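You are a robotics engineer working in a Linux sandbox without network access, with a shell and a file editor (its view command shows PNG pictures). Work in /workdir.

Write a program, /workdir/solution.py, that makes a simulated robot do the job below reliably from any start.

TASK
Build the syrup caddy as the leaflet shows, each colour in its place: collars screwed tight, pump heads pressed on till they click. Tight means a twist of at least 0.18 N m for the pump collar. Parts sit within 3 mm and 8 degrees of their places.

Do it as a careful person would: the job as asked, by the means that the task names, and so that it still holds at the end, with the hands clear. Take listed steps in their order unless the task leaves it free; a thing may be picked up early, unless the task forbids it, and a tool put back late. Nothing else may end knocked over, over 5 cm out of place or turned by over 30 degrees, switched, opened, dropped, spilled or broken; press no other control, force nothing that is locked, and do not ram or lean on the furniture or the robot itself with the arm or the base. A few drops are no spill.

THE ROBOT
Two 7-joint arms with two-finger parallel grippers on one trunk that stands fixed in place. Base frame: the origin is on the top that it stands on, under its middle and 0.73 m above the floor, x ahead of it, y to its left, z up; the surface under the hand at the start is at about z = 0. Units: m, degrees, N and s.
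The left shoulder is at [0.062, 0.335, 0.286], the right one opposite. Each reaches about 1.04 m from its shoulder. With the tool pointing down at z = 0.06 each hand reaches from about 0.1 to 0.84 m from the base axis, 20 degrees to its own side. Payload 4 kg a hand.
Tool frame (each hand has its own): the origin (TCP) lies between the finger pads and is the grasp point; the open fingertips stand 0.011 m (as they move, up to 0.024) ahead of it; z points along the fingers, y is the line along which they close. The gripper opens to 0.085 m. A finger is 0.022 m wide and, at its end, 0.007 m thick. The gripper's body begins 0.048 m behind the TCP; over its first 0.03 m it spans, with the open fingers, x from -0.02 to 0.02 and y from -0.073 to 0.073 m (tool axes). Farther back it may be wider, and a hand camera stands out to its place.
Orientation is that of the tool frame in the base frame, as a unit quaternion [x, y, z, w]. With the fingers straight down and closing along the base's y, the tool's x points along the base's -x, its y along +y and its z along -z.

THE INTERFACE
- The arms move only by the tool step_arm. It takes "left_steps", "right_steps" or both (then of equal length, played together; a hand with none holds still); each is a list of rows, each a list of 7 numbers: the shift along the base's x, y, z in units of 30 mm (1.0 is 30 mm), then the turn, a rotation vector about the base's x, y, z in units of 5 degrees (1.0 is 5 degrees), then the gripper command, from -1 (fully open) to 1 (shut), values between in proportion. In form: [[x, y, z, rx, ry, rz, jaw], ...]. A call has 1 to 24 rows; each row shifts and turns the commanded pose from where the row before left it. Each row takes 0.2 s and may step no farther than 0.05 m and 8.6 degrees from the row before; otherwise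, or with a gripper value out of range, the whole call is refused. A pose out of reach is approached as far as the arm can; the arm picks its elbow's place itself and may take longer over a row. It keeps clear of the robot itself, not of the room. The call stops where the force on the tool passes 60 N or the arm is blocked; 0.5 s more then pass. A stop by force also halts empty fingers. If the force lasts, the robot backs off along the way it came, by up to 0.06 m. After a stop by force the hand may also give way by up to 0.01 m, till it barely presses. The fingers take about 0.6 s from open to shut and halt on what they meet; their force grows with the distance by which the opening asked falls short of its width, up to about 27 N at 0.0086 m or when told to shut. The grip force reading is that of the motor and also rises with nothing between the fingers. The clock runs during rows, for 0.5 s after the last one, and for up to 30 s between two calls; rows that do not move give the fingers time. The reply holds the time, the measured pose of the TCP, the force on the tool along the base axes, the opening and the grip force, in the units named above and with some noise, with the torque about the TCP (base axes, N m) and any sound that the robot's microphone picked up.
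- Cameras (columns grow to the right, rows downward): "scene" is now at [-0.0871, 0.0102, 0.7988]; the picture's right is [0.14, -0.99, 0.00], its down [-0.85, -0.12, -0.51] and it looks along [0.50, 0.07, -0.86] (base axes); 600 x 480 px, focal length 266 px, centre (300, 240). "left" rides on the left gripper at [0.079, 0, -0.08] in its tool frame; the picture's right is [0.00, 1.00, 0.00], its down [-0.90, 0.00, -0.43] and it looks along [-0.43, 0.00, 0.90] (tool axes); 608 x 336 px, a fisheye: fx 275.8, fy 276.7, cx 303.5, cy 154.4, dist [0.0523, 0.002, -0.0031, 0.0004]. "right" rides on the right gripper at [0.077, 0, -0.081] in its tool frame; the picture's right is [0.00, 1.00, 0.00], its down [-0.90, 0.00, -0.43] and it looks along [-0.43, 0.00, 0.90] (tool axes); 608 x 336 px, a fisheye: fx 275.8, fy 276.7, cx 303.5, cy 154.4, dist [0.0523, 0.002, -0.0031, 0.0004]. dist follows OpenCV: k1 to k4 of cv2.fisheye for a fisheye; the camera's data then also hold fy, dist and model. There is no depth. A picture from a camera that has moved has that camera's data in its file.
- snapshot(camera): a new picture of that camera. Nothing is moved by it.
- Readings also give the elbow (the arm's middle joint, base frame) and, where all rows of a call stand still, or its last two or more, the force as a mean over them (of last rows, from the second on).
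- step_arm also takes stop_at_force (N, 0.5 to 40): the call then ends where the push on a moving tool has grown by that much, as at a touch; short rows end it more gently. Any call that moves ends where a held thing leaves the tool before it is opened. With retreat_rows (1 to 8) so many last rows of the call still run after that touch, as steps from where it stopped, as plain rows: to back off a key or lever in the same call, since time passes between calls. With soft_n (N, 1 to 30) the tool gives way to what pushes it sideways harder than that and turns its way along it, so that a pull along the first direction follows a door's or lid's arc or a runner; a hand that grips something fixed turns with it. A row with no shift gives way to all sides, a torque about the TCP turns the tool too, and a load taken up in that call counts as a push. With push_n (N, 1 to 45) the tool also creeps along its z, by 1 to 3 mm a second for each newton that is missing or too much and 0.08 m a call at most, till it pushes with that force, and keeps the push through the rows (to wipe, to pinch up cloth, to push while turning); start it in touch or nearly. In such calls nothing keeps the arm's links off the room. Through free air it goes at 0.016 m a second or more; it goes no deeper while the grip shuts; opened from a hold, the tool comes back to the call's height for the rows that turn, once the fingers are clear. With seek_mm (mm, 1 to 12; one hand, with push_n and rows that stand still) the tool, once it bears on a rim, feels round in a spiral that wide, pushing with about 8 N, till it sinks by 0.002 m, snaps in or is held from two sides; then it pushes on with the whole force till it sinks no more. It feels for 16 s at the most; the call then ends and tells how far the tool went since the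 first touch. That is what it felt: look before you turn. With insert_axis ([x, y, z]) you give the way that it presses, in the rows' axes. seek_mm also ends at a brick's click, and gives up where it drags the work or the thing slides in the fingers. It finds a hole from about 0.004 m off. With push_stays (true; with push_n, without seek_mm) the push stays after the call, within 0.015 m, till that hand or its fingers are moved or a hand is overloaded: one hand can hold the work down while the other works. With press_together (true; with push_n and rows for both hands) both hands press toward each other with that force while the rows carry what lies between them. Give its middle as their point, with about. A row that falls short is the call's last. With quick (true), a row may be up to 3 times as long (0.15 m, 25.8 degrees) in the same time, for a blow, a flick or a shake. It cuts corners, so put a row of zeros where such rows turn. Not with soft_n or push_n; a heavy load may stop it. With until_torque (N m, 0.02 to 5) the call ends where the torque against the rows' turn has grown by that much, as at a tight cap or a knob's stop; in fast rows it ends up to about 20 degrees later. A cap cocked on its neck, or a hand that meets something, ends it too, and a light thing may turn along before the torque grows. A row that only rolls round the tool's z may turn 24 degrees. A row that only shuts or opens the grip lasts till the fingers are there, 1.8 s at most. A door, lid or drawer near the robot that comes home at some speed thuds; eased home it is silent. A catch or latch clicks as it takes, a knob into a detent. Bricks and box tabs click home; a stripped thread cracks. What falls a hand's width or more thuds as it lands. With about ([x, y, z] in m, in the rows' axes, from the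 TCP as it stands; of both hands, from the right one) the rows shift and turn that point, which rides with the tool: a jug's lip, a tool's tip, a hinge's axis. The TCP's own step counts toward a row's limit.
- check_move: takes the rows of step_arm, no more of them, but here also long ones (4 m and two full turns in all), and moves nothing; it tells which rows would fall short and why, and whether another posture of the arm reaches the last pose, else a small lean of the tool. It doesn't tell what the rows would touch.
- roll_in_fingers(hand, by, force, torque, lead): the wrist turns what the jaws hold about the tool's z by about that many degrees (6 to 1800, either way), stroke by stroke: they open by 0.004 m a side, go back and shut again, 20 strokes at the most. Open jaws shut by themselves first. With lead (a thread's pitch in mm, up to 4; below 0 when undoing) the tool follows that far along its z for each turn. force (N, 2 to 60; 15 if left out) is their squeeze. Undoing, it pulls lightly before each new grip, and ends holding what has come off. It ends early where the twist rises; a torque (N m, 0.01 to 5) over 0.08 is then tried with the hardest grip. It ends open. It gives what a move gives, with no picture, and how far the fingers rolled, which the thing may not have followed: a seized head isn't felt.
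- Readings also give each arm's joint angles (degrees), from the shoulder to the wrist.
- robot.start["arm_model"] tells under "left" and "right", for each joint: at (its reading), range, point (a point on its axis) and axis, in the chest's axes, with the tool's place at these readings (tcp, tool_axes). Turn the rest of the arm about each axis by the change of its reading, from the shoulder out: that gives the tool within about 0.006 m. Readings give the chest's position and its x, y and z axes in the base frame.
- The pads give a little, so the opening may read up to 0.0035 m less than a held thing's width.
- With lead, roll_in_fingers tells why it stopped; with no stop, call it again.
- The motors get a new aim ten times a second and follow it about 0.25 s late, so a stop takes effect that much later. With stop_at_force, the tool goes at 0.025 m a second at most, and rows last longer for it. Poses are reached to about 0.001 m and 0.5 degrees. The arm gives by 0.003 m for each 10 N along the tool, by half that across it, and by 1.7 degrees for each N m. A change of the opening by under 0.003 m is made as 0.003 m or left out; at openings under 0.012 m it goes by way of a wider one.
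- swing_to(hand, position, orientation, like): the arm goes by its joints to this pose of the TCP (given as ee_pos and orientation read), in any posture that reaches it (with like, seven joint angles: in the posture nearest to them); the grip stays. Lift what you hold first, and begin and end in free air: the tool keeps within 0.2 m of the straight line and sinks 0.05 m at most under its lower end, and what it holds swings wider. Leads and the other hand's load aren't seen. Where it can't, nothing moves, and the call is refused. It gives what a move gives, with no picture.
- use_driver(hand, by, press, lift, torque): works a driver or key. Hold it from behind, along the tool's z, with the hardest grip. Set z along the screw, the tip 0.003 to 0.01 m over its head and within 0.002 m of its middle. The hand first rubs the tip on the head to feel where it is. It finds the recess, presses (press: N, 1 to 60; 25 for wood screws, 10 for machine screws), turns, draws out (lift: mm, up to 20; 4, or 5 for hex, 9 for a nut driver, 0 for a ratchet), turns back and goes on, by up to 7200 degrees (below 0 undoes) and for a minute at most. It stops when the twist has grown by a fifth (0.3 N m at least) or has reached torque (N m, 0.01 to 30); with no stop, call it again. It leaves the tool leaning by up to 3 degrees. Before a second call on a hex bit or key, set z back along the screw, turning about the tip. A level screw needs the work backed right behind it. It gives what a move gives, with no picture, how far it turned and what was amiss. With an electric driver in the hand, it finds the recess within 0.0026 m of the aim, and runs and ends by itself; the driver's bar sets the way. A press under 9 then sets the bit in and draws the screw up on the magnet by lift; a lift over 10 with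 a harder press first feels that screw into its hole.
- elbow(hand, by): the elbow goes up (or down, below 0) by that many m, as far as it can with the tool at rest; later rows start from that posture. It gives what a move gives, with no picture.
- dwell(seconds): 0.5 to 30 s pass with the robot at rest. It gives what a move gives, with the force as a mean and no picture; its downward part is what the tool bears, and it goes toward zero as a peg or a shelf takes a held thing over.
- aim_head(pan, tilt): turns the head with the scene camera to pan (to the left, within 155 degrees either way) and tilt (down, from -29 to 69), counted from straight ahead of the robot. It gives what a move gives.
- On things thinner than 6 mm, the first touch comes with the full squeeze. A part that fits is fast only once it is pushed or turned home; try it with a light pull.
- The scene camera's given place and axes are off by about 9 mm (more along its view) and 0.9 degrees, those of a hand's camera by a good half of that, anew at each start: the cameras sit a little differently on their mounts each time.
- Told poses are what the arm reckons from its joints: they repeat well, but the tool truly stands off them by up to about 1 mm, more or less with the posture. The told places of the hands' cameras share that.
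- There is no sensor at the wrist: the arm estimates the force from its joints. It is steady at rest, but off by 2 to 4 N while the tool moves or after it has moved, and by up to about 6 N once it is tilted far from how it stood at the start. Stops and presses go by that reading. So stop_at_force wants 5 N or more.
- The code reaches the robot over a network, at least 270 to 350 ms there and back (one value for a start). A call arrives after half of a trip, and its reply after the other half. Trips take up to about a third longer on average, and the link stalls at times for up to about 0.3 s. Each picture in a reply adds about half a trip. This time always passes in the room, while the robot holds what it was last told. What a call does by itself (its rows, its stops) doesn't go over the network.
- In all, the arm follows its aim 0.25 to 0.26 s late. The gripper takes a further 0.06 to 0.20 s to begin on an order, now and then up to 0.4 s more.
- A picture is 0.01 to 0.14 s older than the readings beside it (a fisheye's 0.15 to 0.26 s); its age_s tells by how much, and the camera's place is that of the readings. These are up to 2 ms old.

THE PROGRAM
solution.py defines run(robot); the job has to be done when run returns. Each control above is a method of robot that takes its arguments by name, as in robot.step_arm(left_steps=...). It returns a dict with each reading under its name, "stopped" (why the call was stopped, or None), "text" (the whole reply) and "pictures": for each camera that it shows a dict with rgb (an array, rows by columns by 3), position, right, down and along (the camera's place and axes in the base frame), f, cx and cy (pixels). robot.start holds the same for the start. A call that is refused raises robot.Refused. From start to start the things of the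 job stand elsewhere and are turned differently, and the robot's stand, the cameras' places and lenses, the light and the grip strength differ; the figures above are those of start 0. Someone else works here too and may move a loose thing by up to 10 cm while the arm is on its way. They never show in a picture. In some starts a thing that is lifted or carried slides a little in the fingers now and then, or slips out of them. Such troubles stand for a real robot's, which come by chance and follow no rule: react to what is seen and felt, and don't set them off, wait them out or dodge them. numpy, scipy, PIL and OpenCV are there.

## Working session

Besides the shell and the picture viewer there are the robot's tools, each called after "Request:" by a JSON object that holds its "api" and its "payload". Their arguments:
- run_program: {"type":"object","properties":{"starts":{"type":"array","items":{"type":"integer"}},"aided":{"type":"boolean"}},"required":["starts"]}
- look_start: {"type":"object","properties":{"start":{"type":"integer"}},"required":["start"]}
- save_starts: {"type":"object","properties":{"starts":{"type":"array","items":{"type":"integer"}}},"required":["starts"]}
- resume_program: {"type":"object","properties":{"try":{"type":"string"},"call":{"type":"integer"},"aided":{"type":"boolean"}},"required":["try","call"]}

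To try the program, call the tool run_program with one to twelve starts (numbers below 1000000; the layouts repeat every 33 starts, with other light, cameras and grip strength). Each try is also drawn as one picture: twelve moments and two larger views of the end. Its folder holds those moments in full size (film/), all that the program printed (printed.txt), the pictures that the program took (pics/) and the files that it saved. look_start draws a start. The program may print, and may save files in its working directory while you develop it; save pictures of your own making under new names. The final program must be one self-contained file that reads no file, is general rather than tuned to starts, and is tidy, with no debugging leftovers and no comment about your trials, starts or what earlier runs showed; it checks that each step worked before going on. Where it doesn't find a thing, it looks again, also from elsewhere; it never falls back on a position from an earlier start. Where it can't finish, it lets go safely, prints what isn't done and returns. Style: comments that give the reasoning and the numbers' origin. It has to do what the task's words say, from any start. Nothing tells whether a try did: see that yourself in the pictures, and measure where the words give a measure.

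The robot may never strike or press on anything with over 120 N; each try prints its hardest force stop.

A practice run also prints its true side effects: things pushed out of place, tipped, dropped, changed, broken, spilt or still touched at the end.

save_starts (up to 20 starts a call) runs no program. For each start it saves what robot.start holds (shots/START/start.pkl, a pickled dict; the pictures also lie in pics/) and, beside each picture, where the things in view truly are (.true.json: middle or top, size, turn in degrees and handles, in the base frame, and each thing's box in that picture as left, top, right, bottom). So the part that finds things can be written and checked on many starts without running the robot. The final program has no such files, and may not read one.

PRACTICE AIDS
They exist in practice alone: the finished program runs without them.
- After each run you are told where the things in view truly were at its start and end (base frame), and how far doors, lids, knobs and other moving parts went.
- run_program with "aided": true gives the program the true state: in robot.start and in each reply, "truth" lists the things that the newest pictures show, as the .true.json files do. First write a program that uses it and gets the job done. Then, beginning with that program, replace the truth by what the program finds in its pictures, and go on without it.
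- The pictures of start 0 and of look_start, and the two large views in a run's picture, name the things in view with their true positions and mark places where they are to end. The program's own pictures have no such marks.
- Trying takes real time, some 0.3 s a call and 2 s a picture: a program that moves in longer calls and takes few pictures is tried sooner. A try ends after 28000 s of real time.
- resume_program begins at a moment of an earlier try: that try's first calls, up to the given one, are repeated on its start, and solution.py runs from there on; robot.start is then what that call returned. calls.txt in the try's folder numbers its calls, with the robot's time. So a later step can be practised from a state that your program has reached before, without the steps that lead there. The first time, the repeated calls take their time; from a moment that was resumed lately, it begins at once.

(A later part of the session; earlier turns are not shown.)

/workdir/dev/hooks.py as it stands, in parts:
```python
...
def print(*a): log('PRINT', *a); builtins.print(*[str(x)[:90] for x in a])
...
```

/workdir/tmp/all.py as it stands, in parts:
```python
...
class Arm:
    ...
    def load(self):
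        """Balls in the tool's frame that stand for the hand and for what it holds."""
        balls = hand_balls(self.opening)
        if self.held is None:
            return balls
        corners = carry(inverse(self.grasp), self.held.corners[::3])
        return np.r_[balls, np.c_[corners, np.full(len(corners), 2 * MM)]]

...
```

```bash
cd /workdir; cat src/p3_fit.py
```

```text
# --------------------------------------------------------------------------------- fitting outlines

def ramp(value, zero, one):
    return np.minimum(np.maximum((value - zero) / (one - zero), 0), 1)


def likeness(colour, rgb):
    """How well white-balanced pixels match a colour, from 0 to 1.

    Shade hardly changes the logarithms of red over green and of green over blue. Measured as (red, yellow):
    lime (-0.55, 1.0), mango (0.45, 1.2), ginger (1.1, 0.2), cloth (0.2, 0.9), boards (0.2, 0.35), top (0.2, 0.15).
    Highlights draw each of them toward (0, 0).
    """
    logs = np.log(rgb + 0.03)
    red, yellow = logs[..., 0] - logs[..., 1], logs[..., 1] - logs[..., 2]
    light = np.maximum(rgb[..., 0], rgb[..., 1])
    if colour == 'lime':
        return ramp(red, -0.08, -0.25) * ramp(yellow, 0.0, 0.2)
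    if colour == 'mango':
        shaded = ramp(red - 0.12 * yellow, 0.17, 0.27) * ramp(yellow, 0.45, 0.7) * ramp(yellow - red, 0.0, 0.2)
        shining = ramp(light, 1.15, 1.35) * ramp(red, 0.15, 0.25) * ramp(yellow - 0.4 * red, 0.0, 0.08)
        return np.maximum(shaded, shining)
    if colour == 'ginger':
        return ramp(red - 0.8 * yellow, 0.17, 0.35) * ramp(red, 0.22, 0.4)
    if colour == 'cloth':
        return ramp(yellow, 0.5, 0.7) * ramp(red - 0.12 * yellow, 0.22, 0.14) * ramp(red, -0.05, 0.05)
    if colour == 'board':
        return ramp(yellow - 0.5 * red, 0.12, 0.2) * ramp(yellow, 0.75, 0.6) * ramp(red, 0.03, 0.1)
    grey = ramp(red + yellow, 0.26, 0.12) * ramp(red - yellow, -0.4, -0.2)
    if colour == 'black':
        return ramp(light, 0.5, 0.33) * ramp(red + yellow, 0.45, 0.25) * ramp(red - yellow, -0.6, -0.3)
    if colour == 'white':
        return grey * ramp(light, 0.5, 0.62) * ramp(red + yellow, -0.2, -0.1)
    return grey


class Screens:
    """The boxes round some things' prisms, to tell what they hide."""

    def __init__(self, things, grow=0.0):
        boxes = [(thing.pose @ shift(*prism.middle), prism.half + grow) for thing in things for prism in thing.shape]
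        self.poses = np.array([pose for pose, _ in boxes]).reshape(-1, 4, 4)
        self.halves = np.array([half for _, half in boxes]).reshape(-1, 3)

    def hide(self, points, eye, behind=False):
        """Whether a box lies between the eye and each point; with `behind`, anywhere on that line of sight."""
        if not len(points) or not len(self.poses):
            return np.zeros(len(points), bool)
        # Only the boxes that reach into the cone from the eye to the points need testing.
        to_boxes, ahead = self.poses[:, :3, 3] - eye, unit(points.mean(0) - eye)
        widths = np.degrees(np.pi / 2 * norm(self.halves) / norm(to_boxes))
        near = angle_between(to_boxes, ahead) < widths + angle_between(points - eye, ahead).max()
        axes, halves = self.poses[near, :3, :3].transpose(2, 0, 1), self.halves[near].T[..., None]
        start, way = -np.sum(axes * to_boxes[near], -1, keepdims=True), axes @ (points - eye).T + 1e-12
        a, b = (-halves - start) / way, (halves - start) / way
        enter, leave = np.minimum(a, b).max(0), np.maximum(a, b).min(0)
        return ((enter < leave) & ((enter < 1) | behind) & (leave > 0)).any(0)


def outline(thing, pose, eye, spacing):
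    """Points on the thing's edges as seen from the eye, `spacing` radians apart.

    Returns the points, their outward normals and whether each lies on the outer outline.
    """
    ahead = unit(carry(pose, thing.middle) - eye)
    right = unit(cross(ahead, np.eye(3)[np.argmin(np.abs(ahead))]))
    axes = np.array([right, cross(ahead, right), ahead]).T
    rims = [rim for rim, way in RIMS.get(thing.kind, ())
            if pose[:3, :3] @ way @ unit(eye - carry(pose, rim.middle)) > 0.2]
    points, normals, hulls = [], [], []
    for prism in thing.shape + rims:
        corners = (carry(pose, prism.corners) - eye) @ axes
        flat = 1000 * corners[:, :2] / corners[:, 2:].clip(0.01)
        ring = corners[cv2.convexHull(flat.astype(np.float32), returnPoints=False)[:, 0]]
        after = np.concatenate([ring[1:], ring[:1]])
        hulls.append(unit(cross(after, ring)))
        run = np.append(0, np.cumsum(norm(unit(after) - unit(ring))))
        at = np.interp(np.arange(spacing / 2, run[-1], spacing), run, np.arange(len(run)))
        edge, part = at.astype(int), (at % 1)[:, None]
        points.append(ring[edge] * (1 - part) + after[edge] * part)
        normals.append(hulls[-1][edge])
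    counts = [len(some) for some in points]
    on_rim = np.repeat(np.arange(len(points)) >= len(thing.shape), counts)
    on_label = on_rim & np.repeat([prism.half[2] > 0 for prism in thing.shape + rims], counts)
    points, normals = np.concatenate(points), np.concatenate(normals)
    beside = unit(points) + 0.005 * normals
    outer = np.all([(sides @ beside.T).max(0) > 0 for sides in hulls[:len(thing.shape)]], 0)
    points = points @ axes.T + eye
    keep = outer != on_rim
    if thing.kind == 'caddy':
        # Walls and mouths are darker than the faces that look up, so all normals are to point from dark to light.
        owner, height = np.repeat(np.arange(len(counts)), counts), carry(inverse(pose), points)[:, 2]
        tops = np.array([prism.corners[-1, 2] for prism in thing.shape + rims])
        keep, on_label = on_rim | ((owner > 0) & (height < tops[owner] - MM)), owner == len(thing.shape)
        outer[:] = False
    if thing.kind in ('caddy', 'pump'):     # only these hide some of their own inner edges
        keep[keep & ~outer] = ~Screens([thing.placed(pose)], -0.8 * MM).hide(points[keep & ~outer], eye)
    normals[on_label] *= -1                 # the colour ends at a label just as at the outline
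    return points[keep], normals[keep] @ axes.T, (outer | on_label)[keep]


def find_edges(colour, view, points, normals, outer, span):
    """Along each normal, within `span` pixels: how many pixels off the edge is, how distinct, and whether in view."""
    step = 1.0 if span > 3 else 0.5
    offsets = np.arange(-span - 3, span + 3.01, step)
    pixels = view.project(points)
    across = view.project(points + normals * (norm(points - view.eye) / view.focal[0])[:, None]) - pixels
    rgb = view.colours(pixels[:, None] + offsets[:, None] * across[:, None])

    def at(values, by):
        return values[:, int((3 + by) / step):][:, :int(2 * span / step) + 1]

    match = likeness('grey' if colour == 'white' else colour, rgb)      # white is grey in the shade
    inside, outside = (at(match, -1.5) + at(match, -3)) / 2, (at(match, 2) + at(match, 3)) / 2
    change = at(rgb, 1) - at(rgb, -1)
    contrast = norm(change) / (norm(at(rgb, 0)) + 0.1)
    if colour in COLOURS:
        # Faces seen at a grazing angle are washed out, so an edge counts a little even without the colour inside it.
        fading = 0.2 * (span > 3) * (at(match, -1) - at(match, 1)).clip(0)
        strength = (0.3 + 0.7 * inside) * (1 - outside) * (contrast + fading)
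    elif colour == 'black':
        strength = (0.8 * inside + 0.2) * contrast * (change.sum(-1) > 0)
    else:
        strength = (inside + 0.05) * np.sqrt(contrast) * (0.65 - 0.3 * outside)
    strength = np.where(outer[:, None], strength, contrast * (0.3 + 0.7 * np.maximum(inside, outside)))
    if colour == 'metal':
        strength = (0.3 + 0.7 * outside) * contrast * (change.sum(-1) > 0)
    offsets = at(offsets[None], 0)[0]
    best = offsets[np.argmax(strength * np.exp(-0.5 * (offsets / span) ** 2), 1)]
    near = np.abs(offsets - best[:, None]) <= 1.01
    peak = (strength * near).max(1)
    weights = near * (strength - 0.6 * peak[:, None]).clip(0) + 1e-9
    seen = view.read(view.clear, pixels - 2 * across) & view.read(view.clear, pixels + 2 * across)
    return weights @ offsets / weights.sum(1), ramp(peak, 0.05, 0.22), seen > 0


def fit(thing, pose, views, screens, slack, spans=(8, 8, 5, 3, 2, 2), frame=None):
    """Moves a pose till the thing's outline lies on the edges in the pictures.

    `slack` holds how far it is likely to be off: three shifts in mm and three turns in degrees, along the
    axes of `frame` (the base's if left out). `spans` are the pixels searched to each side, round by round.
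    Returns the pose and the share of the outline that was found. A thing in plain view gives 0.5 to 0.8, one
    that is half hidden or shaded about 0.3, and chance up to 0.2: the limits on shares below follow from that.
    """
    axes = np.eye(3) if frame is None else frame[:3, :3]
    scale = np.r_[np.multiply(slack[:3], MM), np.radians(slack[3:])]
    pose, so_far, share = pose.copy(), np.zeros(6), 0.0
    for span in spans:
        centre, rows, unseen = carry(pose, thing.middle), [], 0
        for view in views:
            spacing = np.clip(thing.reach / norm(centre - view.eye) / 14, 0.006, 0.02) * (2 if span > 3 else 1)
            points, normals, outer = outline(thing, pose, view.eye, spacing)
            offsets, distinct, seen = find_edges(thing.colour, view, points, normals, outer, span)
            seen &= ~screens.hide(points, view.eye) & (outer | (span <= 5) | (thing.kind == 'caddy'))
            slope = np.c_[normals @ axes, cross(points - centre, normals) @ axes] * scale
            rows.append(np.c_[slope * (view.focal[0] / norm(points - view.eye))[:, None], offsets, distinct][seen])
            unseen += np.sum(~seen)
        rows = np.concatenate(rows or [np.zeros((0, 8))])
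        if len(rows) < 8:
            return pose, 0.0
        slopes, offsets, distinct = rows[:, :6], rows[:, 6], rows[:, 7]
        step = np.zeros(6)
        for noise in (span, span / 2, span / 4):
            # Neighbouring points err alike, so each counts as a fifth of a measurement.
            weights = distinct / (1 + ((offsets - slopes @ step) / noise) ** 2) ** 2 / noise ** 2 / 5
            step = np.linalg.solve((slopes.T * weights) @ slopes + np.eye(6), (slopes.T * weights) @ offsets - so_far)
        so_far += step
        found = distinct / (1 + (offsets - slopes @ step) ** 2)
        share = found.sum() / (len(rows) + 0.15 * unseen)
        if thing.kind == 'caddy':
            # Its long edges still match after a push along them, so the short ones have to match too.
            short = (unit(slopes[:, :3] / scale[:3]) @ pose[:3, 0]) ** 2
            share = min(share, found @ short / short.sum())
        spin = Rotation.from_rotvec(axes @ (step * scale)[3:]).as_matrix()
        pose[:3, :3] = spin @ pose[:3, :3]
        pose[:3, 3] = spin @ (pose[:3, 3] - centre) + centre + axes @ (step * scale)[:3]
    return pose, share


def search(thing, pose, view, screens, slack, frame=None, tries=16):
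    """As fit, for one close picture. Edges lie near each other there, so it also tries poses round the best so far."""
    axes = np.eye(3) if frame is None else frame[:3, :3]
    best = fit(thing, pose, [view], screens, slack, (12, 8, 5, 5, 3, 2), frame)
    for k, figures in enumerate(np.random.default_rng(0).normal(size=(tries, 6)) * slack):
        start, figures = (pose, figures) if k < tries / 2 else (best[0], figures / 3)
        centre, spin = carry(start, thing.middle), axes @ figures[3:]
        start = shift(*centre + axes @ figures[:3] * MM) @ turn(unit(spin), norm(spin)) @ shift(*-centre) @ start
        spans = (12, 8, 5, 5, 3, 2) if k < tries / 2 else (5, 5, 3, 2)
        best = max(best, fit(thing, start, [view], screens, slack, spans, frame), key=lambda found: found[1])
    return best


def turned_to_spout(head, views, screens):
    """A head's pose, turned to where the pictures show its spout, which is too small for a fit to tell."""
    turns = np.arange(-180, 180, 4)
    poses = np.array([head.pose @ turn('z', by) for by in turns])
    # Five points along the spout have to show the colour, and those beside it should not.
    # One that is hidden, or in line with the head's own body, tells nothing.
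    probes = carry(poses, grid(np.linspace(19, 36, 5), [-9, -3, 0, 3, 9], [17]).reshape(-1, 3) * MM)
    body = Screens([Thing('head', pose=head.pose, shape=head.shape[:3])], -MM)
    total, count = 0.06, 0.1
    for view in views:
        pixels = view.project(probes)
        hidden = screens.hide(probes.reshape(-1, 3), view.eye) | body.hide(probes.reshape(-1, 3), view.eye, True)
        shown = view.read(view.clear, pixels) * ~hidden.reshape(len(turns), -1)
        total, count = total + shown * likeness(head.colour, view.colours(pixels)), count + shown
    match = (total / count).reshape(-1, 5, 5)
    along = np.maximum(match[..., 2], 0.7 * match[..., 1:4].max(-1))  # a highlight may leave only its edges coloured
    scores = np.sort(along)[:, :2].mean(1) - 0.4 * match[..., ::4].mean((1, 2)) - np.abs(turns) / 2000
    best = scores.argmax()
    return poses[best] if abs(turns[best]) > 4 and scores[best] > scores[turns == 0] + 0.35 else head.pose


def lettering_up(pose, views, screens):
    """A plate's pose, or the same turned over if the pictures show its lettering in the lower half."""
    strokes = np.zeros(2)
    for view in views:
        side = np.sign(pose[:3, 1] @ (view.eye - pose[:3, 3]))
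        points = carry(pose, grid(np.arange(-16, 17), [2 * side], [8, 11, 14, 22, 25, 28])[:, 0] * MM)
        pixels = view.project(points)
        shown = view.read(view.clear, pixels) * ~screens.hide(points.reshape(-1, 3), view.eye).reshape(-1, 6)
        # Pale strokes make steps along a line, which a highlight doesn't. They count where both halves show.
        steps = np.abs(np.diff(view.colours(pixels)[..., 2], axis=0)) * shown[1:] * shown[1:, ::-1]
        strokes += steps.reshape(-1, 2, 3).sum((0, 2))
    return pose @ shift(z=36 * MM) @ turn('y', 180) if strokes[0] > strokes[1] + 1 else pose


@functools.cache
def skin_of(kind):
    """160 points spread evenly over a kind's surface, and their normals, as long as the area that each stands for."""
    part = Thing(kind, pose=shift())
    cell = part.reach / 30
    points = part.middle + cell * grid(*[np.arange(-30, 31)] * 3).reshape(-1, 3)
    points = points[np.abs(part.distance(points)) < cell / 2]
    chosen, gaps = [], np.full(len(points), np.inf)
    while len(chosen) < 160:
        chosen.append(points[gaps.argmax()])
        gaps = np.minimum(gaps, norm(points - chosen[-1]))
    chosen = np.array(chosen)
    normals = unit(part.distance(chosen[:, None] + cell * np.eye(3))
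                   - part.distance(chosen[:, None] - cell * np.eye(3)))
    return chosen, normals * len(points) * cell ** 2 / len(chosen)


class Patches:
    """The patches of a part's colour that some views show round a spot. They rate many poses at once, edges aside."""

    def __init__(self, part, spot, views, screens, alike):
        self.part, self.cell, self.sheets = part, part.reach / 20, []
        for view in views:
            frame = shift(*view.eye) @ inverse(resting(spot - view.eye))
            across = np.arange(-44, 45) * self.cell
            points = carry(frame, grid(across, across, [norm(spot - view.eye)]).reshape(-1, 3))
            pixels = view.project(points)
            match, clear = view.read(view.mask(part.colour), pixels) / 255, view.read(view.clear, pixels)
            # The colour tells nothing where a known thing has it too, and its lack little where the part may be hidden.
            pro = clear * match * ~alike.hide(points, view.eye, True)
            contra = clear * (1 - match) * (1 - 0.8 * screens.hide(points, view.eye))
            self.sheets.append((inverse(frame), norm(spot - view.eye), np.stack([pro, contra], 1).reshape(89, 89, 2)))

    def overlap(self, poses, blur=0.5):
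        """For each pose, the area that its silhouettes and the patches have in common, over that of both together."""
        points, normals = skin_of(self.part.kind)
        common, both = np.zeros(len(poses)), 1e-9
        for frame, distance, sheet in self.sheets:
            seen = frame @ poses
            local = carry(seen, points)
            cells = np.rint(local[..., :2] * (distance / self.cell / local[..., 2:]) + 44).astype(int).clip(0, 88)
            areas = np.maximum(-np.sum((normals @ seen[:, :3, :3].swapaxes(1, 2)) * local, -1) / distance, 0)
            blurred = cv2.GaussianBlur(sheet, (0, 0), blur)
            pro, contra = np.einsum('ijk,ij->ki', blurred[cells[..., 0], cells[..., 1]], areas)
            common, both = common + pro, both + contra + sheet[..., 0].sum() * self.cell ** 2
        return common / both

    def likeliest(self, spot, floor):
        """The poses that overlap best, the best first: random ones are bred in ever smaller steps."""
        part, random = self.part, np.random.default_rng(0)
        poses = np.tile(shift(*spot), (1, 1, 1))
        for number, size in enumerate((1, 0.4, 0.3, 0.25, 0.2, 0.15, 0.12, 0.09, 0.06, 0.04, 0.03)):
            brood = np.repeat(poses[:, None], 20 if number else 2400, 1)
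            steps = size * random.normal(size=(*brood.shape[:2], 6)) * (np.arange(brood.shape[1]) > 0)[:, None]
            brood[..., :3, 3] += 0.4 * part.reach * steps[..., :3]
            turns = Rotation.from_rotvec((1 if number else 2) * steps[..., 3:].reshape(-1, 3)).as_matrix()
            brood[..., :3, :3] = turns.reshape(*steps.shape[:2], 3, 3) @ brood[..., :3, :3]
            feet = brood.reshape(-1, 4, 4) @ shift(*-part.middle)
            sunk = (floor - carry(feet, skin_of(part.kind)[0][:30])[..., 2].min(1)).clip(0)
            scores = (self.overlap(feet, 0.5 + 6 * min(size, 0.5)) - 30 * sunk).reshape(brood.shape[:2])
            if number:
                brood, scores = brood[np.arange(len(brood)), scores.argmax(1)], scores.max(1)
            poses = brood.reshape(-1, 4, 4)[np.argsort(-scores.ravel())[:48 - 4 * number]]
        return poses @ shift(*-part.middle)
```

```bash
cd /workdir; python3 - <<'E'
import json
for s in (29,62,95,128,161,194):
    L=json.load(open(f'shots/{s}/pics/000_scene.true.json'))
    if isinstance(L,dict): L=L.get('things',L)
    print(s,[(x['name'][:12],x.get('centre') or x.get('middle'),x.get('tilt'),x.get('yaw') or x.get('turn')) for x in L if 'bottle' in x['name'] or 'caddy' in x['name']])
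print(L[0])
E
cat dev/tilts.py; cat dev/world.py; cat dev/mk.sh; ls dev
```

```text
29 [('syrup caddy', [0.393, 0.042, 0.023], 0, -91.0), ('lime pump bo', [0.44, 0.329, 0.062], 0, 144.0), ('mango pump b', [0.431, 0.186, 0.053], 44, -179.0), ('ginger pump ', [0.315, 0.492, 0.053], 0, -77.0)]
62 [('syrup caddy', [0.393, 0.042, 0.023], 0, -91.0), ('lime pump bo', [0.44, 0.33, 0.062], 0, 144.0), ('mango pump b', [0.431, 0.186, 0.053], 44, -179.0), ('ginger pump ', [0.315, 0.492, 0.053], 0, -77.0)]
95 [('syrup caddy', [0.393, 0.042, 0.023], 0, -91.0), ('lime pump bo', [0.44, 0.329, 0.062], 0, 144.0), ('mango pump b', [0.431, 0.186, 0.053], 44, -179.0), ('ginger pump ', [0.315, 0.492, 0.053], 0, -77.0)]
128 [('syrup caddy', [0.393, 0.042, 0.023], 0, -91.0), ('lime pump bo', [0.44, 0.33, 0.062], 0, 144.0), ('mango pump b', [0.431, 0.186, 0.053], 44, -179.0), ('ginger pump ', [0.315, 0.492, 0.053], 0, -77.0)]
161 [('syrup caddy', [0.393, 0.042, 0.023], 0, -91.0), ('lime pump bo', [0.44, 0.329, 0.062], 0, 144.0), ('mango pump b', [0.431, 0.186, 0.053], 44, -179.0), ('ginger pump ', [0.315, 0.492, 0.053], 0, -77.0)]
194 [('syrup caddy', [0.393, 0.042, 0.023], 0, -91.0), ('lime pump bo', [0.44, 0.329, 0.062], 0, 144.0), ('mango pump b', [0.431, 0.186, 0.053], 44, -179.0), ('ginger pump ', [0.315, 0.492, 0.053], 0, -77.0)]
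{'name': 'syrup caddy', 'centre': [0.393, 0.042, 0.023], 'size': [0.27, 0.11, 0.045], 'yaw': -91.0, 'tilt': 0, 'foot_top_z': [0.0, 0.045], 'box': [246, 193, 347, 297]}
import sys,pickle,glob
for r in sorted(glob.glob('/workdir/runs/%s*'%sys.argv[1])):
    D=pickle.load(open(r+'/dump.pkl','rb')); T={}
    for t in D['truths'][-3:]:
        for x in t or []:
            if 'plate' in x['name']: T[x['name'][:6]]=x['tilt']
    print(r[14:],T)
"""rebuild the world of a run's survey offline"""
from off import *
import contextlib
class _R:
    class Refused(Exception): pass
def job_of(run,learn=True):
    D=load(run); n=int(run.split('start')[1]); r=_R(); r.start=pickle.load(open('/workdir/shots/%d/start.pkl'%(n%33),'rb'))
    j=Job(r); w=j.world; w.views=D['V'][:18]; D['T']={x['name']+str(i):x for i,x in enumerate(ALLT[n%33])} if n%33 in ALLT else None
    if learn:
        f=f'/workdir/tmp/sp_{run}.pkl'
        if os.path.exists(f): sp=pickle.load(open(f,'rb'))
        else:
            sp=[]
            for vs in (w.views[:9],w.views[9:18]):
                keep=vs[0].camera.mount; vs[0].camera.mount=Camera().mount; sp.append(calibrate(vs))
            sp=(np.concatenate(sp),[w.views[0].camera.mount,w.views[9].camera.mount]); pickle.dump(sp,open(f,'wb'))
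        w.views[0].camera.mount,w.views[9].camera.mount=sp[1]
        j.survey=lambda arm:arm.name; j.find_missing=lambda:None
        old=M.calibrate; M.calibrate=lambda name:sp[0] if name=='left' else np.zeros((0,3))
        try: j.learn_room()
        finally: M.calibrate=old
    return j,D
def job_at(run,k,upto=None):
    """the job as it stood at checkpoint k, with the views up to `upto`"""
    D=load(run); n=int(run.split('start')[1]); r=_R(); r.start=pickle.load(open('/workdir/shots/%d/start.pkl'%(n%33),'rb'))
    j=Job(r); c=D['cks'][k]; w=j.world; w.things[:]=[]; parts={}
    for kind,colour,pose,shape,seat,built,fast,sure,since,i in c['things']:
        if shape:
            prisms=[Prism.__new__(Prism) for _ in shape]
            for p,d in zip(prisms,shape): p.__dict__=d
        t=Thing(kind,colour,pose,prisms if shape else None,seat,built,fast,sure,since); w.things.append(t)
        if i>=0: parts[i]=t
        if kind in('caddy','leaflet'): setattr(w,kind,t)
    j.parts=[parts[i] for i in sorted(parts)]; w.walls,w.order,w.floor,w.bumps=c['walls'],c['order'],D['floor'],D['bumps']
    j.arms[0].readings.update(c['readings']); w.views=D['V'][:upto or c['n']]
    return j,D
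def part(j,kind,colour=None): return next(p for p in j.parts if p.kind==kind and not p.built and colour in(None,p.colour))
def P(T): return '[%.1f %.1f %.1f|t%.1f y%.1f]'%(*(T[:3,3]*1000),tilt_of(T),yaw_of(T))
cd /workdir; cat src/p*.py dev/hooks.py $1 > solution.py; python3 -m py_compile solution.py && rm -rf __pycache__; wc -l solution.py
H
L
base.py
cal.py
drop.py
ex1.py
ex2.py
ex3.py
ex4.py
ex5.py
exlib.py
held.py
held2.py
hooks.py
kin.py
lost.py
mk.sh
moved.py
near.py
off.py
pics.py
plan.py
quiet.py
slid2.py
slides.py
spout.py
sub.py
tilts.py
viz.py
world.py
wrap.py
x1.py
```

```bash
cd /workdir; cat src/p2_view.py src/p1_things.py; cat runs/022_start161/pics/004_left.json; grep -n "mango bottle" runs/016_start29/log.txt | head -20 | cut -c1-200
```

```text
# ---------------------------------------------------------------------------------------- pictures

class View:
    """One picture of a hand's fisheye camera."""

    def __init__(self, number, picture, camera, tool, opening):
        self.number, self.camera, self.tool, self.opening = number, camera, tool, opening
        self.rgb = picture['rgb']
        self.focal = np.array([picture['f'], picture['fy']], np.float32)
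        self.middle = np.array([picture['cx'], picture['cy']], np.float32)
        self.series = np.r_[picture['dist'][::-1], 1.0].astype(np.float32)
        self.told = shift(*picture['position'])
        self.told[:3, :3] = Rotation.from_matrix(np.c_[picture['right'], picture['down'], picture['along']]).as_matrix()
        self._clear, self._masks = None, {}

    @property
    def pose(self):
        return self.told @ self.camera.mount

    @property
    def eye(self):
        return self.pose[:3, 3]

    def project(self, points):
        pose = self.pose.astype(np.float32)
        x, y, z = pose[:3, :3].T @ (points.reshape(-1, 3).T.astype(np.float32) - pose[:3, 3:])
        aside = np.sqrt(x * x + y * y) + 1e-12
        angle = np.minimum(np.arctan2(aside, z), 1.6)
        scale = angle * np.polyval(self.series, angle * angle) / aside
        return (self.middle + self.focal * np.stack([x * scale, y * scale], -1)).reshape(*points.shape[:-1], 2)

    def rays(self, pixels):
        """Unit rays in the camera's own axes."""
        flat = (pixels - self.middle) / self.focal
        angle = bent = norm(flat) + 1e-12
        for _ in range(8):
            angle = bent / np.polyval(self.series, angle ** 2)
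        return np.c_[flat * (np.sin(angle) / bent)[:, None], np.cos(angle)]

    @property
    def clear(self):
        """The pixels that show the room: inside the lens's circle and not behind the own fingers."""
        if self._clear is None:
            rows, columns = self.rgb.shape[:2]
            self._clear = np.zeros((rows, columns), np.uint8)
            cv2.circle(self._clear, (columns // 2, rows // 2), 316, 1, -1)
            balls = hand_balls(self.opening)
            balls = balls[balls[:, 2] > -0.09]
            centres = carry(self.tool, balls[:, :3])
            sizes = 1.15 * self.focal[0] * (balls[:, 3] + MM) / norm(centres - self.eye)
            for pixel, size in zip(self.project(centres), sizes):
                cv2.circle(self._clear, tuple(np.rint(pixel).astype(int).tolist()), int(size + 1), 0, -1)
            self._clear[[0, 1, -2, -1]] = self._clear[:, [0, 1, -2, -1]] = 0
        return self._clear

    def cover(self, thing):
        """Takes a held thing's pixels out of those that show the room."""
        for prism in thing.shape:
            rim = cv2.convexHull(np.rint(self.project(carry(thing.pose, prism.corners))).astype(np.int32))
            cv2.fillConvexPoly(self.clear, rim, 0)
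            cv2.polylines(self.clear, [rim], True, 0, 3)

    def mask(self, colour):
        """How well each pixel matches a colour, in 255ths. Labels and highlights on the syrup colours are filled in."""
        if colour not in self._masks:
            mask = (255 * likeness(colour, self.rgb / self.camera.white)).astype(np.uint8)
            if colour in COLOURS:
                rims, _ = cv2.findContours((mask > 127).astype(np.uint8), cv2.RETR_EXTERNAL, cv2.CHAIN_APPROX_SIMPLE)
                cv2.drawContours(mask, rims, -1, 255, -1)
            self._masks[colour] = mask
        return self._masks[colour]

    def read(self, image, pixels):
        """The nearest pixels of an image of this view; those outside it read its border."""
        x, y = np.rint(pixels[..., 0]).astype(int), np.rint(pixels[..., 1]).astype(int)
        return image[y.clip(0, image.shape[0] - 1), x.clip(0, image.shape[1] - 1)]

    def colours(self, pixels):
        """Interpolated colours at rows of pixels, scaled so that white paper is 1."""
        return cv2.remap(self.rgb, pixels.astype(np.float32), None, cv2.INTER_LINEAR) / self.camera.white


@dataclass
class Camera:
    mount: np.ndarray = field(default_factory=shift)    # its true pose in the frame of the told one
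    white: np.ndarray = field(default_factory=lambda: np.full(3, 150, np.float32))


def calibrate(views):
    """Sets the camera's mount so that rays to the same spot meet, and returns those spots.

    The told mount is off by up to 10 mm. Views that differ in yaw, pitch and place pin all six figures.
    """
    sift = cv2.SIFT_create(contrastThreshold=0.012, enable_precise_upscale=True)
    found = []
    for view in views:
        keys, marks = sift.detectAndCompute(cv2.cvtColor(view.rgb, cv2.COLOR_RGB2GRAY), view.clear)
        found.append((view.rays(np.array([key.pt for key in keys])), np.sqrt(marks / marks.sum(1, keepdims=True))))
    pairs = [(i, j, found[i][0][best.queryIdx], found[j][0][best.trainIdx])
             for i, j in itertools.combinations(range(len(views)), 2)
             for best, second in cv2.BFMatcher().knnMatch(found[i][1], found[j][1], k=2)
             if best.distance < 0.8 * second.distance]
    first, other, first_rays, other_rays = map(np.array, zip(*pairs))
    told = np.array([view.told for view in views])

    def mount(figures):
        pose = shift(*figures[:3])
        pose[:3, :3] = Rotation.from_rotvec(figures[3:]).as_matrix()
        return pose

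    def meet(figures):
        """By how many pixels each pair of rays misses, where they come closest, and whether that is sound."""
        poses = told @ mount(figures)
        a = np.einsum('nij,nj->ni', poses[first, :3, :3], first_rays)
        b = np.einsum('nij,nj->ni', poses[other, :3, :3], other_rays)
        base, across = poses[other, :3, 3] - poses[first, :3, 3], cross(a, b)
        sine = norm(across)
        ranges = np.array([np.sum(cross(base, ray) * across, 1) / sine ** 2 for ray in (b, a)])
        miss = np.sum(base * across, 1) / sine / np.hypot(*ranges) * views[0].focal[0]
        sound = (ranges.min(0) > 0.1) & (ranges.max(0) < 0.8) & (sine > 0.1)
        return miss, poses[first, :3, 3] + a * ranges[0][:, None], sound

    figures = np.zeros(6)
    for gate in (12, 4, 1.5):
        miss, spots, sound = meet(figures)
        good = sound & (np.abs(miss) < gate)
        figures = least_squares(lambda f: meet(f)[0][good], figures, loss='cauchy', f_scale=gate / 4, x_scale=MM).x
    if good.sum() < 300:
        raise Trouble('too few spots to calibrate the camera')
    views[0].camera.mount = mount(figures)
    for view in views:
        view._clear = None
    return spots[good]


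# ------------------------------------------------------------------------------------------ things
# All sizes were measured in the hand cameras' pictures and with the fingers. A part's frame has its
# origin under the middle of its foot and z up, as it stands in the finished caddy.

COLOURS = ('lime', 'mango', 'ginger')
PITCH = 88                      # mm from socket to socket
SOCKET_Y, SLOT_Y = 16, -40      # mm from the caddy's middle; x runs to the right as seen from the slots
BOARD = 9 * MM                  # the boards' thickness

SHAPES = {
    'bottle': [Prism(0, 75.5, 50.5, 50.5, 7.5), Prism(75.5, 89, 50.5, 50.5, 7.5, top=(27, 27, 13.5)),
               Prism(89, 106, 27.5)],
    'pump': [Prism(0, 59, 6), Prism(59, 69, 6, top=(20, 20, 10)), Prism(69, 96, 20), Prism(96, 99, 28),
             Prism(99, 128, 12), Prism(128, 138, 8)],
    'collar': [Prism(0, 21, 36)],
    'head': [Prism(0, 13, 21.5), Prism(13, 21, 28), Prism(21, 23, 28, top=(24.5, 24.5, 12.25)),
             Prism(14.5, 20, 30, 7, x=25)],
    'plate': [Prism(0, 36, 46, 4)],
    'caddy': [Prism(0, 12, 270, 110)]
             + [Prism(12, 45, 56.5, 56.5, 2, x=k * PITCH, y=SOCKET_Y) for k in (-1, 0, 1)]
             + [Prism(12, 22, 52.5, 10.5, 2, x=k * PITCH, y=SLOT_Y) for k in (-1, 0, 1)],
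    'stem': [Prism(104, 128, 12), Prism(128, 138, 8)],      # what shows of a pump above its collar
    'tube': [Prism(0, 92, 25)],
    'stand': [Prism(0, 10, 54, 12)],
    'board': [Prism(0, 9, 260, 200)],
}

# Edges that show within a thing's outline, such as mouths and labels: flat prisms, each with the way that it faces.
RIMS = {
    'bottle': [(Prism(106, 106, 27.5), UP), (Prism(106, 106, 22), UP)]
              + [(Prism(42, 69.5, 37 * abs(y), 37 * abs(x), x=25 * x, y=25 * y), (x, y, 0))
                 for x, y in ((1, 0), (0, 1), (-1, 0), (0, -1))],
    'pump': [(Prism(99, 99, 28), UP)],
    'stem': [(Prism(138, 138, 8), UP)],
    'collar': [(Prism(21, 21, 36), UP), (Prism(21, 21, 14), UP), (Prism(0, 0, 36), -UP), (Prism(0, 0, 30), -UP)],
    'head': [(Prism(23, 23, 24.5), UP), (Prism(0, 0, 21.5), -UP), (Prism(0, 0, 9), -UP)],
    'plate': [(Prism(36, 36, 46, 4), UP)],
    'caddy': [(Prism(12, 12, 270, 110), UP)]
             + [(Prism(45, 45, 54, 54, x=k * PITCH, y=SOCKET_Y), UP) for k in (-1, 0, 1)]
             + [(Prism(22, 22, 50, 8, x=k * PITCH, y=SLOT_Y), UP) for k in (-1, 0, 1)],
}

SYMMETRY = {'bottle': 4, 'pump': 24, 'collar': 24, 'head': 1, 'plate': 2}   # round parts are tried every 15 degrees
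HOLDERS = {'pump': 'tube', 'plate': 'stand'}    # what these parts stand in at the start

# Each part's foot in the finished caddy, in mm over the top. A collar first rests 9 mm higher, on its thread.
SEATS = {'bottle': 13, 'pump': 23, 'collar': 106, 'head': 151, 'plate': 13}


def seat_of(kind, place):
    """A part's pose in the caddy's frame at the left (0), middle or right place. Spouts point over the slots."""
    spot = shift((place - 1) * PITCH * MM, (SLOT_Y if kind == 'plate' else SOCKET_Y) * MM, SEATS[kind] * MM)
    return spot @ turn('z', -90 if kind == 'head' else 0)


def in_holder(part, pose):
    """Pumps and plates stand only where a tube, stand or slot holds them up."""
    return part.kind in HOLDERS and tilt_of(pose) < 20


@dataclass(eq=False)
class Thing:
    kind: str
    colour: str = ''
    pose: np.ndarray = None
    shape: list = field(default=None, repr=False)
    seat: np.ndarray = None     # its place, as a pose in the caddy's frame
    built: bool = False
    fast: bool = False          # screwed tight or snapped on
    sure: bool = False          # whether its pose can be relied on
    since: int = 0              # the number of the first picture that shows it where it is now
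    found: int = -99            # how many pictures had been taken when it was last searched for and found

    def __post_init__(self):
        self.shape = self.shape or SHAPES[self.kind]
        self.corners = np.concatenate([prism.corners for prism in self.shape])
        self.middle = UP * (self.corners[:, 2].min() + self.corners[:, 2].max()) / 2
        self.reach = norm(self.corners - self.middle).max()

    def __str__(self):
        return f'{self.colour} {self.kind}'

    @property
    def centre(self):
        return carry(self.pose, self.middle)

    def placed(self, pose):
        """A stand-in for this thing at another pose."""
        return Thing(self.kind, self.colour, pose, self.shape)

    def distance(self, points):
        local = carry(inverse(self.pose), points)
        return np.min([prism.distance(local) for prism in self.shape], 0)


PAD_BALLS, FINGER_BALLS = 30, 78    # so many of the hand's balls, counted from the first, are its pads and its fingers


def hand_balls(opening):
    """Balls (x, y, z, radius in the tool frame) that fill the hand.

    Each finger is a parallel linkage of 57.5 mm, so its pad moves ahead by 13 mm as it shuts.
    """
    face = opening / 2 / MM
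    joint = -77.5 + np.sqrt(57.5 ** 2 - (face - 5.7) ** 2)
    knuckle = np.array([55.5 + 6.6 * face / 42.5, -64 - 24 * face / 42.5])

    def link(start, end, count, across, radius):
        return [(x, side * y, z, radius) for y, z in np.linspace(start, end, count) for x in across for side in (1, -1)]

    balls = link((face + 3.75, joint + 10), (face + 3.75, joint + 41.5), 5, (-8, 0, 8), 3.9)
    balls += link((face + 9, joint + 15), (face + 24, joint - 5), 3, (-7, 7), 7)
    balls += link((face + 25.5, joint - 14), knuckle, 3, (-8, 8), 7.5)
    balls += link((face + 7.5, joint), (18, -70), 4, (-13, 0, 13), 7)
    balls += link((10, -80), (46, -85), 3, (0,), 21)
    balls += [(0, 0, z, 40) for z in (-115, -145)]                                 # the gripper's housing
    balls += [(81, 0, -95, 20), (55, 0, -112, 18)]                                 # camera and bracket
    balls += link((11, -100), (11, -112), 2, (-43,), 18)                           # a box opposite the camera
    balls += link((0, -154), (26, -154), 2, (52,), 28)                             # the wrist's camera housing
    return np.array(balls) * MM
{"position": [0.3199, 0.0788, 0.2874], "right": [0.178, 0.984, 0.0019], "down": [0.6642, -0.1216, 0.7377], "along": [0.7262, -0.1302, -0.6752], "f": 275.8, "cx": 303.5, "cy": 154.4, "fy": 276.7, "dist": [0.0523, 0.002, -0.0031, 0.0004], "model": "fisheye", "age_s": 0.179}25:  96.5    22 = recognise (mango bottle) -> 0.2679 [429.6 167.1 0.0|t0.1 y-11.4] ERR[ -1.5 -18.9   0. ] true t44 y-179.0
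39:  96.5    39 > find (mango bottle)
45: 145.3    41 = recognise (mango bottle) -> 0.2884 [431.2 195.4 2.2|t17.6 y0.4] ERR[ 0.1 -6.6 -0.3] true t44 y-179.0
50: 162.5    48 = recognise (mango bottle) -> 0.5032 [431.1 220.8 17.0|t44.6 y90.0] ERR[ 0.3 -2.4  1.8] true t44 y-179.0
124: 265.0    57 > build_in (mango bottle)
125: 265.0    68 = to_pick (mango bottle) -> (left G(2, 320, 0) stage [250.0 0.0 0.0|t0.0 y30.0]) 
130: 285.2    68     fit mango bottle v36 [431.1 220.8 17.0|t44.6 y90.0] -> [430.2 219.5 17.5|t45.3 y89.1] share 0.17
131: 285.2    68 = confirm (mango bottle v36) -> False [431.1 220.8 17.0|t44.6 y90.0] ERR[  1.3 -23.4  10.8] true t64 y179.0
132: 285.2    68 > find (mango bottle)
138: 300.3    70 = recognise (mango bottle) -> 0.2117 [431.9 259.3 34.2|t88.0 y91.0] ERR[-0.7 -0.6 -7.9] true t64 y179.0
143: 316.7    76 = recognise (mango bottle) -> 0.554 [430.8 251.7 23.2|t64.2 y89.3] ERR[-0.  -3.   2.2] true t64 y179.0
144: 316.7    87 = to_pick (mango bottle) -> (left G(2, 60, 0) stage [210.0 -60.0 0.0|t0.0 y60.0]) 
148: 351.1    87     fit mango bottle v44 [430.8 251.7 23.2|t64.2 y89.3] -> [430.8 252.1 23.1|t64.9 y87.4] share 0.66
149: 351.1    89     fit mango bottle v44 [431.0 251.9 23.3|t64.5 y89.4] -> [431.0 251.9 23.1|t64.5 y89.3] share 0.64
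150: 351.1    89 = confirm (mango bottle v44) -> True [431.0 251.9 23.1|t64.5 y89.3] ERR[-0.  -2.9  2. ] true t64 y179.0
154: 362.2    90     search mango bottle v45 [430.2 251.9 194.9|t64.1 y89.1] -> [430.8 249.7 192.6|t64.4 y88.9] share 0.58
160: 383.1    98     search mango bottle v46 [209.7 -60.8 30.0|t0.5 y59.9] -> [209.5 -63.0 31.0|t1.2 y59.8] share 0.54
169: 393.1   101 = to_pick (mango bottle) -> (left G(0, 0, 0) build [408.9 41.1 12.5|t0.2 y-1.2]) 
174: 407.8   101     fit mango bottle v49 [210.0 -60.0 0.0|t0.0 y60.0] -> [208.4 -59.5 -0.3|t0.4 y56.9] share 0.47
175: 407.8   102     fit mango bottle v49 [208.6 -59.5 0.2|t0.3 y56.1] -> [208.5 -59.5 0.2|t0.4 y56.8] share 0.46
```

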